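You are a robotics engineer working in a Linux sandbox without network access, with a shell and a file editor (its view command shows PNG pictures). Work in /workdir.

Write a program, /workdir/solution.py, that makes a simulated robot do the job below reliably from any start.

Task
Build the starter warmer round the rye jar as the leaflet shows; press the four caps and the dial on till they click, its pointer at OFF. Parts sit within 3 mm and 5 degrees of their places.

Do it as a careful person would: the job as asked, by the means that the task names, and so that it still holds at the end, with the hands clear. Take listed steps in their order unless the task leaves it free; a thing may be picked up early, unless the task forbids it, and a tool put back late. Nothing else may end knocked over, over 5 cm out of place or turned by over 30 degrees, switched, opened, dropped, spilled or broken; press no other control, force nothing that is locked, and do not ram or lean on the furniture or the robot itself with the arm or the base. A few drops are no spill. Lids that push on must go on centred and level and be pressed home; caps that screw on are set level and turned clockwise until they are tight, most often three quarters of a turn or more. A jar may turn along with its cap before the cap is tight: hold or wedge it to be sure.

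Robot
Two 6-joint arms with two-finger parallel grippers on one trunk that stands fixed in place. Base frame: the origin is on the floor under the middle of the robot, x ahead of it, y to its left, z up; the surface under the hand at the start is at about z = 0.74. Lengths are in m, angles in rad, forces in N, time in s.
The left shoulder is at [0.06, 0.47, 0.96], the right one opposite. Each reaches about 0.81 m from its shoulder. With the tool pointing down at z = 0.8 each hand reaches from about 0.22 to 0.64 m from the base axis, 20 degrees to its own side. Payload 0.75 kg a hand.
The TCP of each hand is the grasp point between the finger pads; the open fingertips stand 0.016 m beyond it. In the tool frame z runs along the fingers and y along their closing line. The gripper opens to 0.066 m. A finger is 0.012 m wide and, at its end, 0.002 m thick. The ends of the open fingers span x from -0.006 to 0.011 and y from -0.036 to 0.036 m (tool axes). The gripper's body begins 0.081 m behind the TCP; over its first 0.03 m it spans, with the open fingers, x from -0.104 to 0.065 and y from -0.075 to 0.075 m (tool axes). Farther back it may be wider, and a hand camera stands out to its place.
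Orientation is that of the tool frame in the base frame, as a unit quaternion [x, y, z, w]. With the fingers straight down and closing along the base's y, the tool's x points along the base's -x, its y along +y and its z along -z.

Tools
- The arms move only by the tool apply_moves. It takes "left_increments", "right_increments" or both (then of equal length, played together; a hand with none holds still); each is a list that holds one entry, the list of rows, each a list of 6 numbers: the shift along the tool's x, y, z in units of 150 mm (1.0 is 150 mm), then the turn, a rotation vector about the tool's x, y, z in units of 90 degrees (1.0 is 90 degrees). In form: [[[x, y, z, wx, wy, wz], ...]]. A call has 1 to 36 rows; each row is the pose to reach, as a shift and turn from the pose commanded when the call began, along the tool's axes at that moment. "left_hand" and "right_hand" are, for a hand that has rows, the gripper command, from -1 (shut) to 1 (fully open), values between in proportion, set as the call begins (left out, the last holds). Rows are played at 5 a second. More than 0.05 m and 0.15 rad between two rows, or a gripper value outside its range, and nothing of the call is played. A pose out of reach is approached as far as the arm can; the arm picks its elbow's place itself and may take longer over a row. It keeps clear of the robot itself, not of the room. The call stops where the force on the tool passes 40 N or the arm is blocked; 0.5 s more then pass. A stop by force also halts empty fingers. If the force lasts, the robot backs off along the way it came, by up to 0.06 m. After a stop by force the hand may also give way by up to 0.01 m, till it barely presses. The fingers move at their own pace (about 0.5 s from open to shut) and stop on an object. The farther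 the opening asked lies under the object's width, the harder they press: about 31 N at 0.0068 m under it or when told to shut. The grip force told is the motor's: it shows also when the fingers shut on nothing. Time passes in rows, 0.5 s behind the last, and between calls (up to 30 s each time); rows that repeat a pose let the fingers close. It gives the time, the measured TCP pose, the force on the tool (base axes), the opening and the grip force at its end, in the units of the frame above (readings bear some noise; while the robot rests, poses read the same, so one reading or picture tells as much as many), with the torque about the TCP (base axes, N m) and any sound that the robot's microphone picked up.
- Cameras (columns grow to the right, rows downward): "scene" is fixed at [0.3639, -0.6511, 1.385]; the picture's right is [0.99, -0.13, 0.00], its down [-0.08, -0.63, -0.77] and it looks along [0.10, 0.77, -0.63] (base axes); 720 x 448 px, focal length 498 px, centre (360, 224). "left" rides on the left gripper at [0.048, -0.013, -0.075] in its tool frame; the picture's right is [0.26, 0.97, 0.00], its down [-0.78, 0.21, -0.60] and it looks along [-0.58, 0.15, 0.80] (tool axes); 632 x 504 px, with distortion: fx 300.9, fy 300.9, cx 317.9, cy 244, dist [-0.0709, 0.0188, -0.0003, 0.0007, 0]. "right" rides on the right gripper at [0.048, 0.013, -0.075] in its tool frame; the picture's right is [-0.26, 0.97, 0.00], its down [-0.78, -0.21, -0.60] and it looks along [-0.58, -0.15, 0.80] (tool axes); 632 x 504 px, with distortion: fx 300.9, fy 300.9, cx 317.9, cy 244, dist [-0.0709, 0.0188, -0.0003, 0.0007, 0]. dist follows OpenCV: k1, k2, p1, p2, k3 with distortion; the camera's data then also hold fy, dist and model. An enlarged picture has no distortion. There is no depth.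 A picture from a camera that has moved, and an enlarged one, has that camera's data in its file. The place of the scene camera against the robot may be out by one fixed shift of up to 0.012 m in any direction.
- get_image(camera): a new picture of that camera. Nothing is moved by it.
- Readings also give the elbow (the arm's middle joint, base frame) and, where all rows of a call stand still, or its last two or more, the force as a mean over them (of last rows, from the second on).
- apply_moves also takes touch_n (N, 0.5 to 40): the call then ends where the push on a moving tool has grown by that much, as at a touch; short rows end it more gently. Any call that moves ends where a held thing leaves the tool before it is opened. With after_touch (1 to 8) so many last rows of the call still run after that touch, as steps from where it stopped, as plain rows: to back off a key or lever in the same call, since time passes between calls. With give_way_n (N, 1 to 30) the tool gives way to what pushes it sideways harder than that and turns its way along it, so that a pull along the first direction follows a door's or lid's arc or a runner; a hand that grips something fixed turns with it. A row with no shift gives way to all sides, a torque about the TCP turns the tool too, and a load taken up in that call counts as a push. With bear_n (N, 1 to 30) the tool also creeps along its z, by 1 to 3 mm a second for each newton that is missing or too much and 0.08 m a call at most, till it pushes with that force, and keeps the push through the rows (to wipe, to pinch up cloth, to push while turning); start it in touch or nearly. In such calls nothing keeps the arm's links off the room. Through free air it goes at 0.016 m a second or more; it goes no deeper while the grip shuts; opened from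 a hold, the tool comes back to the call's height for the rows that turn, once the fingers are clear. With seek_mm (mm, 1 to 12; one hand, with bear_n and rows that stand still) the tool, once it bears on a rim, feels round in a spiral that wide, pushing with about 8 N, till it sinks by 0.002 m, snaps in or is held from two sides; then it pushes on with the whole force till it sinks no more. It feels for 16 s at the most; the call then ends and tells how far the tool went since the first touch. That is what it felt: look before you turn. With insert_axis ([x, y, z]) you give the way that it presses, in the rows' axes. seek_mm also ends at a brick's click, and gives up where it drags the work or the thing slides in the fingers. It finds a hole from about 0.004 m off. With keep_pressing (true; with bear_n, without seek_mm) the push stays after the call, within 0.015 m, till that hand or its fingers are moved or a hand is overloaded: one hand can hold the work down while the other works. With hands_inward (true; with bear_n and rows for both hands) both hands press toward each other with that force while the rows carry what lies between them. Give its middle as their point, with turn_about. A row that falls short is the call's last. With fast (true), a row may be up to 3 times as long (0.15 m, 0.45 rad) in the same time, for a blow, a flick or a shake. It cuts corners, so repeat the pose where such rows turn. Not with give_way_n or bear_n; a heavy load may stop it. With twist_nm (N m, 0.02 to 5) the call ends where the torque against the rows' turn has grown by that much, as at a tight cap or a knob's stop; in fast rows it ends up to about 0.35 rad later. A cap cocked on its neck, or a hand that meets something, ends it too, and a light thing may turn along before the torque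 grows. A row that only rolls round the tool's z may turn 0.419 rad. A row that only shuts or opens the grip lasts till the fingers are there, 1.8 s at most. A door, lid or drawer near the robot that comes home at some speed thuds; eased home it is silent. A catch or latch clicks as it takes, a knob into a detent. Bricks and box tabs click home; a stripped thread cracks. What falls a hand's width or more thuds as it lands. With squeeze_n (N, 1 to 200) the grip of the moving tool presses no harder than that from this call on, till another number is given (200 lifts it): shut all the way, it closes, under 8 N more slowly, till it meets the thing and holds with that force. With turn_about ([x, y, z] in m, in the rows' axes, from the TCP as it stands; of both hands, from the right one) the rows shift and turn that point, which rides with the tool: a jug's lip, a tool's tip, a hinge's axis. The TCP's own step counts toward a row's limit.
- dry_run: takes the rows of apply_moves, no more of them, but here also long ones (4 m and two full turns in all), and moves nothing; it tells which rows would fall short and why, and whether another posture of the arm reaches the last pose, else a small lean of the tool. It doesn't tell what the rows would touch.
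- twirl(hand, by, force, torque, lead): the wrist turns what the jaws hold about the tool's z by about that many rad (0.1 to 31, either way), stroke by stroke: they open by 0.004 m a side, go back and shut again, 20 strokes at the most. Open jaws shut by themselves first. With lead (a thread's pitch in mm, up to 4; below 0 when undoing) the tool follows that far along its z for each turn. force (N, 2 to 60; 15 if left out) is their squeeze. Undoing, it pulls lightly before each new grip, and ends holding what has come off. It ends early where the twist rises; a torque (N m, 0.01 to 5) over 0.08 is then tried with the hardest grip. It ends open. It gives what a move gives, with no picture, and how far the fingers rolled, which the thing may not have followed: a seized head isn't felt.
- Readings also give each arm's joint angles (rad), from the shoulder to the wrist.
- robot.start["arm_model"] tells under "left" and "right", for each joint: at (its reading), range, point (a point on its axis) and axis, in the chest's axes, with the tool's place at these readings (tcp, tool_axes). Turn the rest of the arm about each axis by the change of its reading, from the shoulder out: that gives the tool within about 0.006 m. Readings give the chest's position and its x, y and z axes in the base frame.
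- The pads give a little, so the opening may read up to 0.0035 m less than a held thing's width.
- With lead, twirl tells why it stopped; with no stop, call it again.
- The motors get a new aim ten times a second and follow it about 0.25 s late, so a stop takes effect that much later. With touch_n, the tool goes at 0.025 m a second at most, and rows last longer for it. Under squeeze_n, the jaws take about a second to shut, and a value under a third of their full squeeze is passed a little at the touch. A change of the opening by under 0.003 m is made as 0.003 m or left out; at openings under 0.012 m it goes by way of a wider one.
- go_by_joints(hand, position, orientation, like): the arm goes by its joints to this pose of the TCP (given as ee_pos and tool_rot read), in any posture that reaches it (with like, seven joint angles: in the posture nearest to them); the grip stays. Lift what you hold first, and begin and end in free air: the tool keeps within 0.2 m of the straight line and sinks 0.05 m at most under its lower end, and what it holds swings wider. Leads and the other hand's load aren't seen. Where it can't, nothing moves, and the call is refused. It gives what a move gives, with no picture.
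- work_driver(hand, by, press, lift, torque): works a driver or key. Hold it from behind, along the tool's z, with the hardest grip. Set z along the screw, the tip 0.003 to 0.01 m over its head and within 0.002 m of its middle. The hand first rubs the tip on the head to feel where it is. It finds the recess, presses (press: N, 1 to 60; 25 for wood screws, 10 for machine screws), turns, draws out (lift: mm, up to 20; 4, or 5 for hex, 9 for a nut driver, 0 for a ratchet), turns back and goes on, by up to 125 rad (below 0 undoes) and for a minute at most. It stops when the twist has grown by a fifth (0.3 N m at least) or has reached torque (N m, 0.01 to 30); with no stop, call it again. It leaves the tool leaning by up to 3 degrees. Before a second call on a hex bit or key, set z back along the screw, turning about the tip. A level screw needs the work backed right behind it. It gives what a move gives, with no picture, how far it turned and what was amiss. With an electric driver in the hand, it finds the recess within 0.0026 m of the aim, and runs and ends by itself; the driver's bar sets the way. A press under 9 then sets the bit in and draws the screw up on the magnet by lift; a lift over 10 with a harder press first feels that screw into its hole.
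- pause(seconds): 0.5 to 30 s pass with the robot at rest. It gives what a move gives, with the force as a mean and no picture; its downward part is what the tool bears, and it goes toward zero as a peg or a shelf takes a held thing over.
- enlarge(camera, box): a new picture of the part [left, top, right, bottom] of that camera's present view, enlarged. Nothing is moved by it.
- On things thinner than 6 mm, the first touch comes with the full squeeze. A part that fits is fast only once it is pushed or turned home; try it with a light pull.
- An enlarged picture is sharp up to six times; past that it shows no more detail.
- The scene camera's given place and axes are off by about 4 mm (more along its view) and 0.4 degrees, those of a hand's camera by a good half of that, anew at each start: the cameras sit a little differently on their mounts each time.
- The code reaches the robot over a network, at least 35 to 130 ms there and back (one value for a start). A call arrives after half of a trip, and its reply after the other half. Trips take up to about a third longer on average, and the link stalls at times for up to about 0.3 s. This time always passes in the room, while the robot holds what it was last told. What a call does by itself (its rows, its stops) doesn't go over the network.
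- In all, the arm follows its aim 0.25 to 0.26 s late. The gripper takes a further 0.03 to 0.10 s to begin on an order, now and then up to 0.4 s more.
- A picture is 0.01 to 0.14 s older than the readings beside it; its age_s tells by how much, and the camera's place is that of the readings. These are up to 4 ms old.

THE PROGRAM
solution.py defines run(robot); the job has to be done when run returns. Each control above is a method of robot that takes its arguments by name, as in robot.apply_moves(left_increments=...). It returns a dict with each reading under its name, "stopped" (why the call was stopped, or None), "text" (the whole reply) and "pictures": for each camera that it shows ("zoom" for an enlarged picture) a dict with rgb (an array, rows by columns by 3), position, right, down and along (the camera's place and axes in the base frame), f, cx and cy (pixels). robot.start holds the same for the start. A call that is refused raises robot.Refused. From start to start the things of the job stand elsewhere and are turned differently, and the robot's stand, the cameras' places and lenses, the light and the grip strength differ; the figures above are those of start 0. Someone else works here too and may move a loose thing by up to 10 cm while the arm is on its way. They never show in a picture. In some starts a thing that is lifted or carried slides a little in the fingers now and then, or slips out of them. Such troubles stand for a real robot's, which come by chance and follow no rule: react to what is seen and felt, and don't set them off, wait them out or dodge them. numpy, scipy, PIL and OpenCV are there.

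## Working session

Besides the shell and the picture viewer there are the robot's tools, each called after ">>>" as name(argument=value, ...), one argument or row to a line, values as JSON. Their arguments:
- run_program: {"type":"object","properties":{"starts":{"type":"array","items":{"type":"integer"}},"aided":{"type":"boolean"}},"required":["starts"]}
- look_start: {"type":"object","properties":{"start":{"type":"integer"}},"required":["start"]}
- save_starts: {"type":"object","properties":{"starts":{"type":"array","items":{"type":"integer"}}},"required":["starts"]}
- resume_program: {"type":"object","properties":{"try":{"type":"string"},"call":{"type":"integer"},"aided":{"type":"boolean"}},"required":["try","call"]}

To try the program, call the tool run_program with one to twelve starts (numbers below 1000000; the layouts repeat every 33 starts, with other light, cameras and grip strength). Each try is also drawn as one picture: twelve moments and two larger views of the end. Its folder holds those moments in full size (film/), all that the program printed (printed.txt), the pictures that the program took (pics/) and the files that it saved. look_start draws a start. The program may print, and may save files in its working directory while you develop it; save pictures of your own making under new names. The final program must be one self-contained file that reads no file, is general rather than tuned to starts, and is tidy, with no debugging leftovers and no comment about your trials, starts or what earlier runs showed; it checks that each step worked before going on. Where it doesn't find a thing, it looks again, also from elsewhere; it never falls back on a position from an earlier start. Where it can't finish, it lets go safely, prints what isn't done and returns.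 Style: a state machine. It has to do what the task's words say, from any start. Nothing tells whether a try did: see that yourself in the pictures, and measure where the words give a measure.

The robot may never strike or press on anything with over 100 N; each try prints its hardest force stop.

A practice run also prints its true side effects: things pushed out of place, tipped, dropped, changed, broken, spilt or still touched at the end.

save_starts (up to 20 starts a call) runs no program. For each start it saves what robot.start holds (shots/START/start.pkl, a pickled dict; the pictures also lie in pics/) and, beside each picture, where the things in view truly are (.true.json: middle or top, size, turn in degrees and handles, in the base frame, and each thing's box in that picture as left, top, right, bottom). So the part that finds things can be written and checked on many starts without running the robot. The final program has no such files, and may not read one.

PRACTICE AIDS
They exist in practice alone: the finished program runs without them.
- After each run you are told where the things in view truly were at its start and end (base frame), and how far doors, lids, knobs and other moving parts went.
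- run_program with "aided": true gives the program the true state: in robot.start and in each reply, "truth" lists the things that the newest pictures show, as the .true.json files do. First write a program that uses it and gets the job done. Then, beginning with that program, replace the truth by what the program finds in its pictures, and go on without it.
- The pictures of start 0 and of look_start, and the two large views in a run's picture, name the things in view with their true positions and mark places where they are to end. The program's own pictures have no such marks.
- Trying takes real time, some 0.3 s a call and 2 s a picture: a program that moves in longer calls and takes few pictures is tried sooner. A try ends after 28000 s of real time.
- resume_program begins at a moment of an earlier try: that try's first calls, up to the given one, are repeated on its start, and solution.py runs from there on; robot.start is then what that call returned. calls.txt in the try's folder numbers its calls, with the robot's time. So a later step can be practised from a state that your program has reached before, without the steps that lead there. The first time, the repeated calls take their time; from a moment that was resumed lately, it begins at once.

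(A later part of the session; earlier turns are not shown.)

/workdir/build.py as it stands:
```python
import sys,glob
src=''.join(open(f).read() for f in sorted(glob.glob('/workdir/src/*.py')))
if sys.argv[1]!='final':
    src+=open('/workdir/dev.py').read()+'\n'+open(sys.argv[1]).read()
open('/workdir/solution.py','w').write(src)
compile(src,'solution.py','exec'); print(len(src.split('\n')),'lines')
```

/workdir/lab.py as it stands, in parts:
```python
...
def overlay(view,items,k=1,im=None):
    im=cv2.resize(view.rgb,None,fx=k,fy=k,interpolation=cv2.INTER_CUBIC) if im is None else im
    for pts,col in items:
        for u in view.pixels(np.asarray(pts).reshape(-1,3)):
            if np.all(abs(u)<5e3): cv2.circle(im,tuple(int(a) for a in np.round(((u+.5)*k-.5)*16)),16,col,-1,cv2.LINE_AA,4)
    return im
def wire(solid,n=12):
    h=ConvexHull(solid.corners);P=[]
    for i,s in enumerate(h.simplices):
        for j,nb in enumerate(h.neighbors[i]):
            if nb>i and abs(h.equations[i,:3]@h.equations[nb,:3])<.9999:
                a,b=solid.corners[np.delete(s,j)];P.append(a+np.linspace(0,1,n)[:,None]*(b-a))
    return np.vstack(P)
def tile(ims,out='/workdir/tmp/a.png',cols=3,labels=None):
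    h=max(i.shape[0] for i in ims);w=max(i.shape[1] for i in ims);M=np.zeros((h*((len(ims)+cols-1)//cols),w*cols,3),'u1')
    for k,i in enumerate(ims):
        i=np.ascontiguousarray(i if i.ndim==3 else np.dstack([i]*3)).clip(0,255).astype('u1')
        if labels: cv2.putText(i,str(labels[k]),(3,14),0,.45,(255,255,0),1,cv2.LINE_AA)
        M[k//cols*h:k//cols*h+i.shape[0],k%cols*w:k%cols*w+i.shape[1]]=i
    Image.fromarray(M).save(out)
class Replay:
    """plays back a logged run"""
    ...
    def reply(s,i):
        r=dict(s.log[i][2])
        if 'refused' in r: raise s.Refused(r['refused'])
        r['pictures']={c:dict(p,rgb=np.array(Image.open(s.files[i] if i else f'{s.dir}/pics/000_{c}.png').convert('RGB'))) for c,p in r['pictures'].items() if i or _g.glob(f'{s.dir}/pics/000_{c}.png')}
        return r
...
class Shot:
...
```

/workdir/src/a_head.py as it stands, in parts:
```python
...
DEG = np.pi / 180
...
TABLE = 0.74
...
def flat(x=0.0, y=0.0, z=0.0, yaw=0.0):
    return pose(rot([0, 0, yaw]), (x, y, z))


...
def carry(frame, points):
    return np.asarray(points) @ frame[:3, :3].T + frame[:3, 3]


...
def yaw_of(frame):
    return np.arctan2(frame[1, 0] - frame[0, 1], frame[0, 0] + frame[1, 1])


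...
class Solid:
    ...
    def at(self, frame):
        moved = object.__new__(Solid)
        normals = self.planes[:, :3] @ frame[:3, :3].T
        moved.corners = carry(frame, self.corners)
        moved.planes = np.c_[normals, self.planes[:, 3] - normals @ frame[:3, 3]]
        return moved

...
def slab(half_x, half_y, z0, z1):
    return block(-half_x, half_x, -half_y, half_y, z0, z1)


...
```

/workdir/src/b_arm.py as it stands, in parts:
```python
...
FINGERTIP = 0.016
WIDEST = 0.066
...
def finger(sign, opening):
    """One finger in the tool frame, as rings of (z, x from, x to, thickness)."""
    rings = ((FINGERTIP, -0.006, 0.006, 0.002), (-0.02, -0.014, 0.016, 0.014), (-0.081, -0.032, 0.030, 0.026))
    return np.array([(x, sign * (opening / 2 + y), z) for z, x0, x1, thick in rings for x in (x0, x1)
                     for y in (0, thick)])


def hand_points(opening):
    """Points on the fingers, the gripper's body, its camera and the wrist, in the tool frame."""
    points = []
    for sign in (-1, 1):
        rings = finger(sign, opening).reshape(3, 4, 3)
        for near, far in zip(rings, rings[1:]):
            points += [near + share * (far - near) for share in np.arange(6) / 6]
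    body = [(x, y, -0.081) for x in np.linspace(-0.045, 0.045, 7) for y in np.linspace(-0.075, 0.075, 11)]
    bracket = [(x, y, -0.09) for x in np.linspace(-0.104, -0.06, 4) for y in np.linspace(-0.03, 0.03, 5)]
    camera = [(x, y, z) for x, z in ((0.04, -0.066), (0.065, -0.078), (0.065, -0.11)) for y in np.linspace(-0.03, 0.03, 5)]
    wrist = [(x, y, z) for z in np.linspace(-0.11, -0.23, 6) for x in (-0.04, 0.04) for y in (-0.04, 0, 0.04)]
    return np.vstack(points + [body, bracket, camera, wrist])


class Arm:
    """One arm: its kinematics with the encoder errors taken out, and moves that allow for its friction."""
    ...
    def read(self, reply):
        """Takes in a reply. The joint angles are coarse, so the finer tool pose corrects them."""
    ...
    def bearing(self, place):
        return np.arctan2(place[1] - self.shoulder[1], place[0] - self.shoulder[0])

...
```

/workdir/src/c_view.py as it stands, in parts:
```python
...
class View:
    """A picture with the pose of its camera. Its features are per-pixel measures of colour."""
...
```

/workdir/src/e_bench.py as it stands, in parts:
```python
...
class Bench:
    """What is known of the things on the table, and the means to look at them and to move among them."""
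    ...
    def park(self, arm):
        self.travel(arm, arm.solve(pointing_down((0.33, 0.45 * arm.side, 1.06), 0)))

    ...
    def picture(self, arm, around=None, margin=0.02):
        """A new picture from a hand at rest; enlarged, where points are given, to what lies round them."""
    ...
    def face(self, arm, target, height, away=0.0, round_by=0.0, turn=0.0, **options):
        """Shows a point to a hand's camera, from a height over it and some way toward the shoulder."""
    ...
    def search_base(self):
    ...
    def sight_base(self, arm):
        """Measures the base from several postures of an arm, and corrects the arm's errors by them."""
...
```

View /workdir/tmp/a.png

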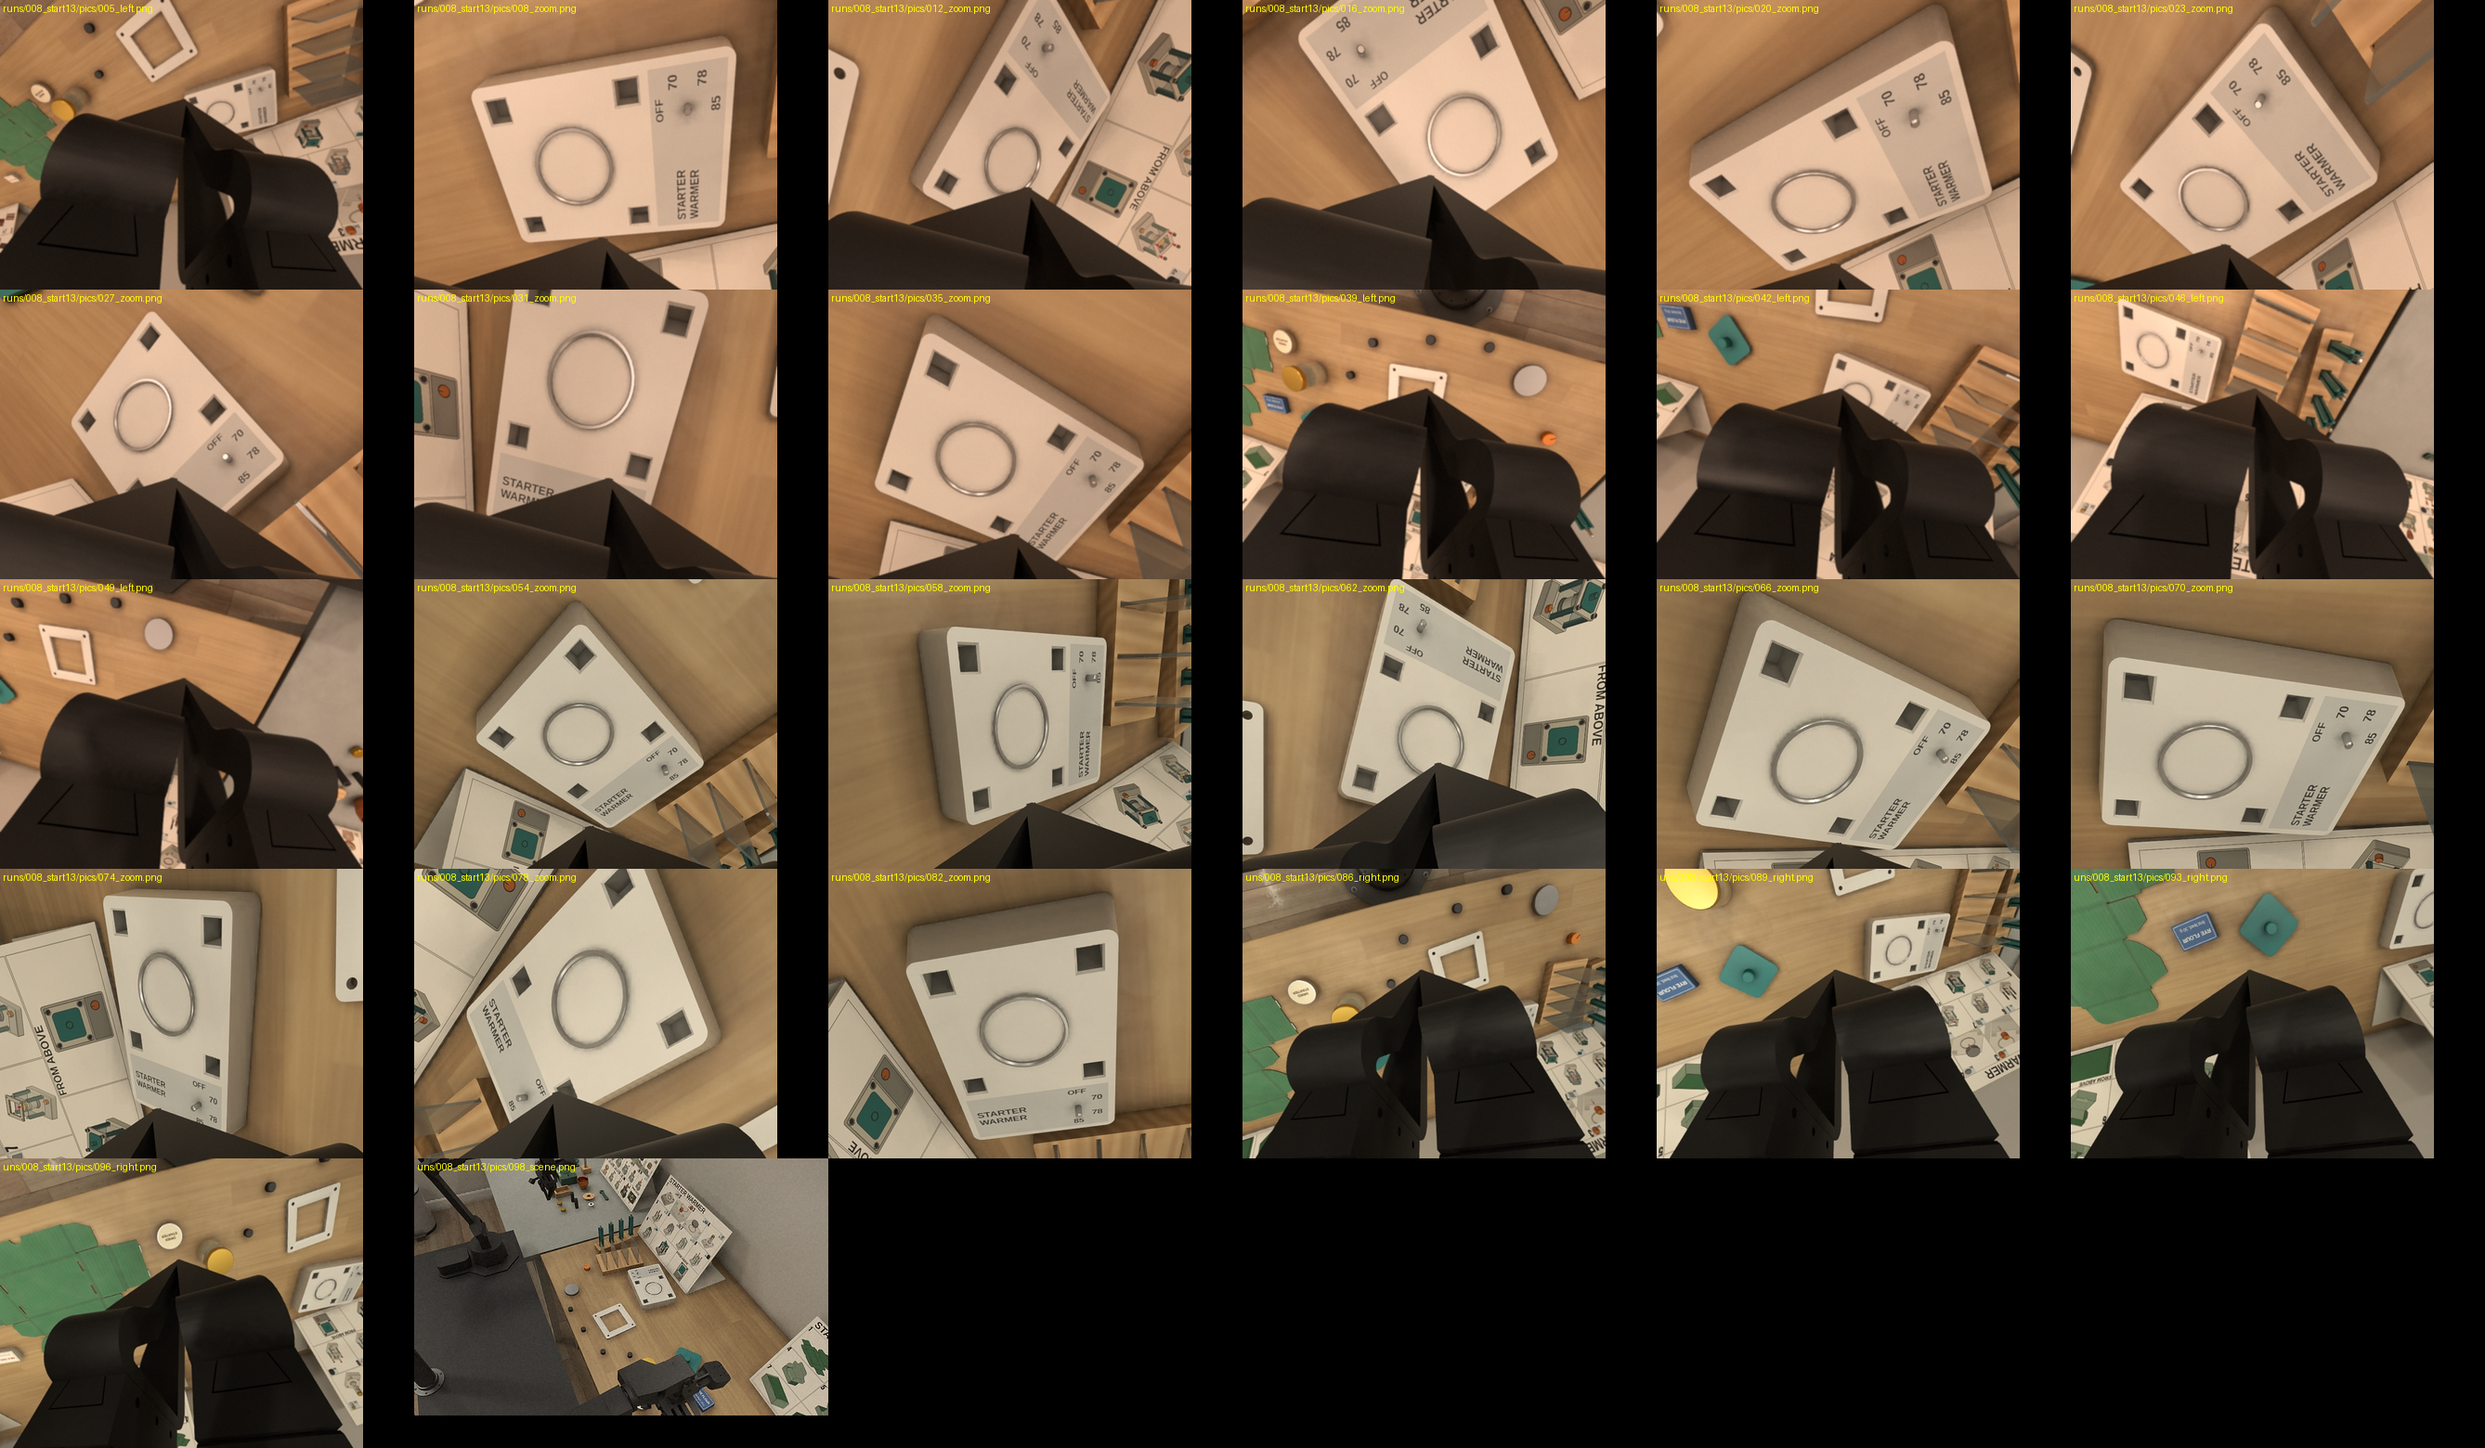

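```bash
cd /workdir && cat >> lab.py <<'EOF'
def load_cal(run):
    r=Replay(run);c=pickle.load(open(r.dir+'/cal.pkl','rb'));b=Bench(r);b.base=c['base']
    for a in b.arms:a.offsets,a.mount=c['cal'][a.name]
    return r,b,c
def views_of(r,b):
    """all hand views of a replay with their log index"""
    out=[]
    for i,l in enumerate(r.log):
        if 'left_ee_pos' in l[2]:
            for a in b.arms:a.read(l[2])
        elif l[0] in('get_image','enlarge') and l[1]['camera']!='scene':
            a=b.left if l[1]['camera']=='left' else b.right
            v=View(list(r.reply(i)['pictures'].values())[0],a);v.index=i;v.zoom=l[0]=='enlarge';out.append(v)
    return out
EOF
cat > exp/t_fing.py <<'EOF'
exec(open('/workdir/lab.py').read())
r,b,c=load_cal('008_start13');V=[v for v in views_of(r,b) if not v.zoom]
s=Shot(10)
V=[V[1],V[6]]+[View(s.start['pictures'][h],Arm(s,h)) for h in('left','right')]
ims=[]
for v in V:
    v.rgb=(255*(v.rgb/255)**.5).astype('u1')
    ims.append(overlay(v,[(wire(f,30),c) for f,c in zip(v.fingers,[(255,0,0),(0,255,0)])],1.5))
tile(ims,cols=2)
EOF
python3 exp/t_fing.py
```

```text
(no output)
```

View /workdir/tmp/a.png

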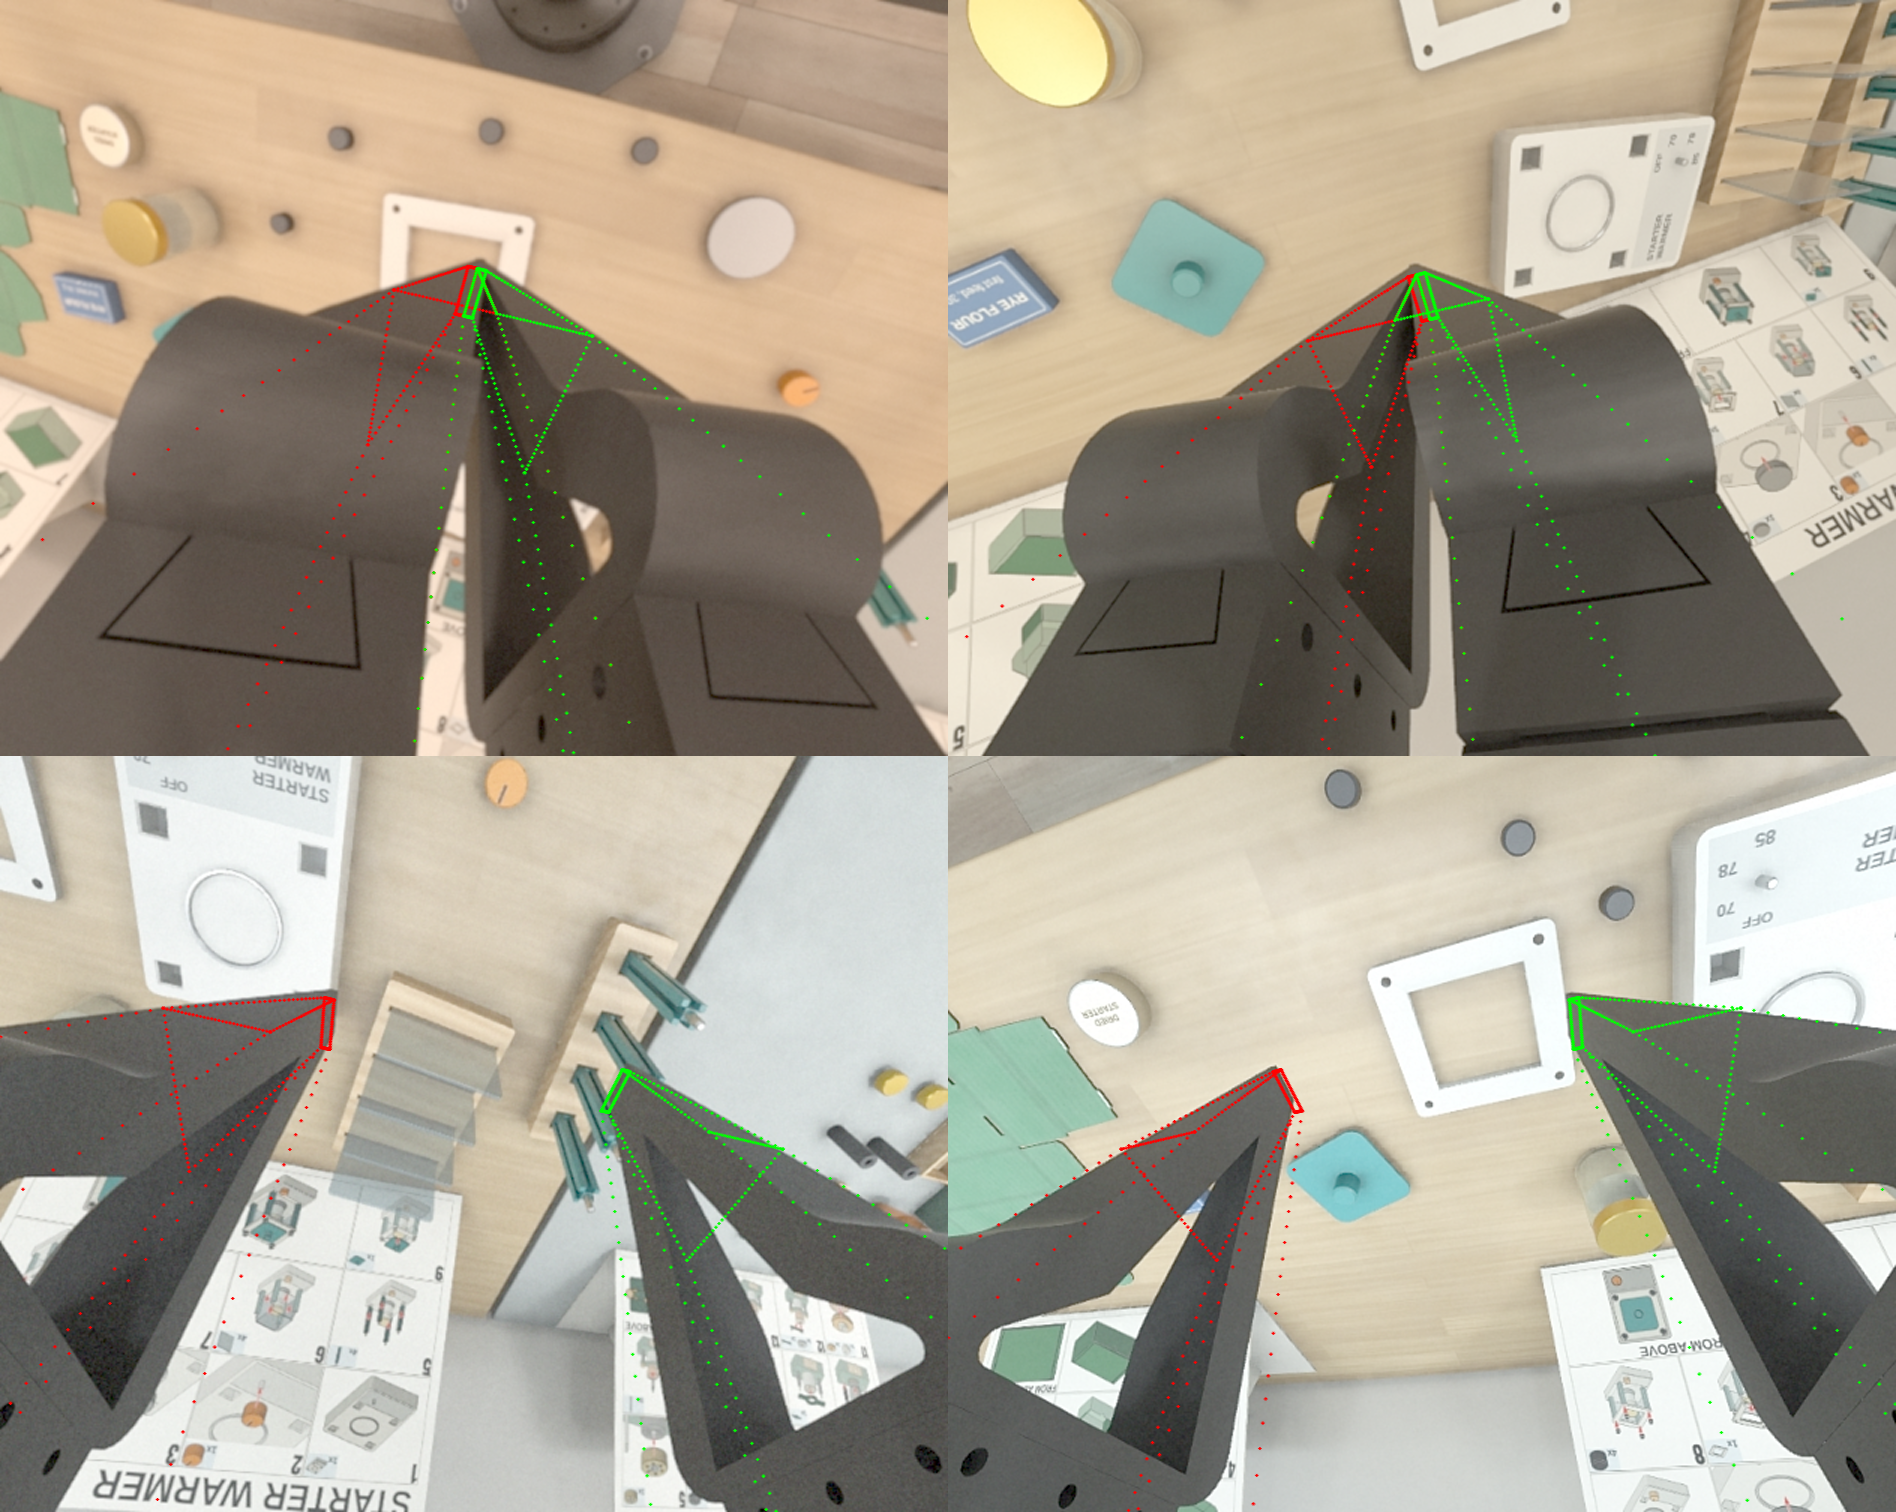

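```bash
cd /workdir && python3 - <<'EOF'
p='src/b_arm.py';s=open(p).read()
s=s.replace("rings = ((FINGERTIP, -0.006, 0.006, 0.002), (-0.02, -0.014, 0.016, 0.014), (-0.081, -0.032, 0.030, 0.026))",
"""rings = ((FINGERTIP, -0.006, 0.007, 0.002), (-0.016, -0.009, 0.016, 0.012), (-0.046, -0.012, 0.028, 0.018),
             (-0.081, -0.016, 0.03, 0.024))""")
s=s.replace("reshape(3, 4, 3)","reshape(-1, 4, 3)").replace("for share in np.arange(6) / 6]","for share in np.arange(5) / 5]")
open(p,'w').write(s)
EOF
sed -i 's/,1.5))/,1))/' exp/t_fing.py; python3 exp/t_fing.py
```

```text
(no output)
```

View /workdir/tmp/a.png

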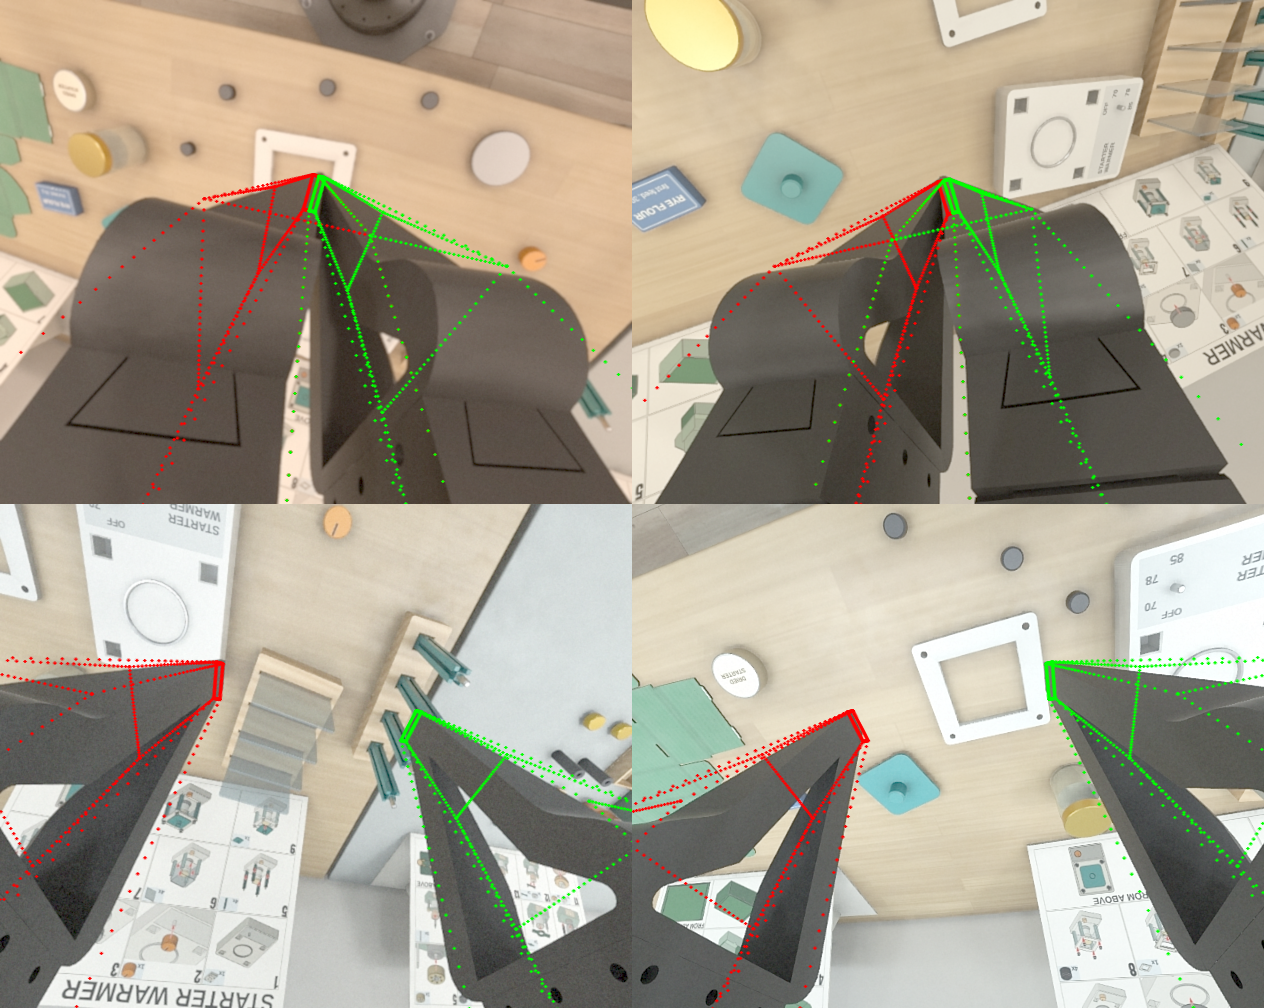

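```bash
cd /workdir && sed -i 's/(-0.046, -0.012, 0.028, 0.018)/(-0.052, -0.013, 0.03, 0.02)/' src/b_arm.py && cat > exp/r_cal.py <<'EOF'
def dev_run(robot):
    b=Bench(robot)
    b.park(b.right)
    b.search_base()
    T={}
    def note():
        for t in robot.truth: T[(t['name'],round(t['centre'][0]*200),round(t['centre'][1]*200))]=t
    note();tags={}
    for arm in b.arms:
        m=b.sight_base(arm)
        print(arm.name,'off',(arm.offsets*1e3).round(),'n',len(m),'rms %.1f'%np.sqrt((m**2).mean(1)).max(),end=' ')
        spots=((.33,.05),(.55,.05),(.66,.15),(.6,.33),(.35,.33)) if arm.side>0 else ((.33,-.02),(.55,-.02),(.62,-.25),(.38,-.25))
        for x,y in spots:
            b.face(arm,np.array([x,y,TABLE]),.38,.08,0,-arm.bearing((x,y)),opening=WIDEST)
            v=b.picture(arm);note();tags[len(robot.log)-1]='survey'
        cnt={}
        for t in list(T.values()):
            c=np.array(t['centre']);n=t['name'];s=np.array(t['size'])
            if (c[1]>0)!=(arm.side>0) or c[1]>.47 or not any(k in n for k in('plate','rye starter','corner post','pane','top frame','warmer lid','post cap','dial')):continue
            cnt[n]=cnt.get(n,0)+1
            if cnt[n]>2:continue
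            top=c+[0,0,s[2]/2]
            for turn in((0,) if cnt[n]>1 else(0,-arm.side*1.2)):
                if b.face(arm,top,1.01-top[2],.05,turn/2,turn):
                    b.picture(arm,slab(s[0]/2,s[1]/2,-s[2]/2,s[2]/2).at(flat(*c,t['yaw']*DEG)).corners,.015);tags[len(robot.log)-1]=t
        b.park(arm)
    robot.get_image(camera='scene')
    print('base centre',carry(b.base,[0,-.0285,0]),yaw_of(b.base)/DEG)
    _pk.dump(dict(cal={a.name:(a.offsets,a.mount) for a in b.arms},base=b.base,tags=tags,truth=list(T.values()),sight=[(s[0].name,)+s[1:] for s in b.sightings]),open('cal.pkl','wb'))
EOF
python3 build.py exp/r_cal.py
```

```text
789 lines
```

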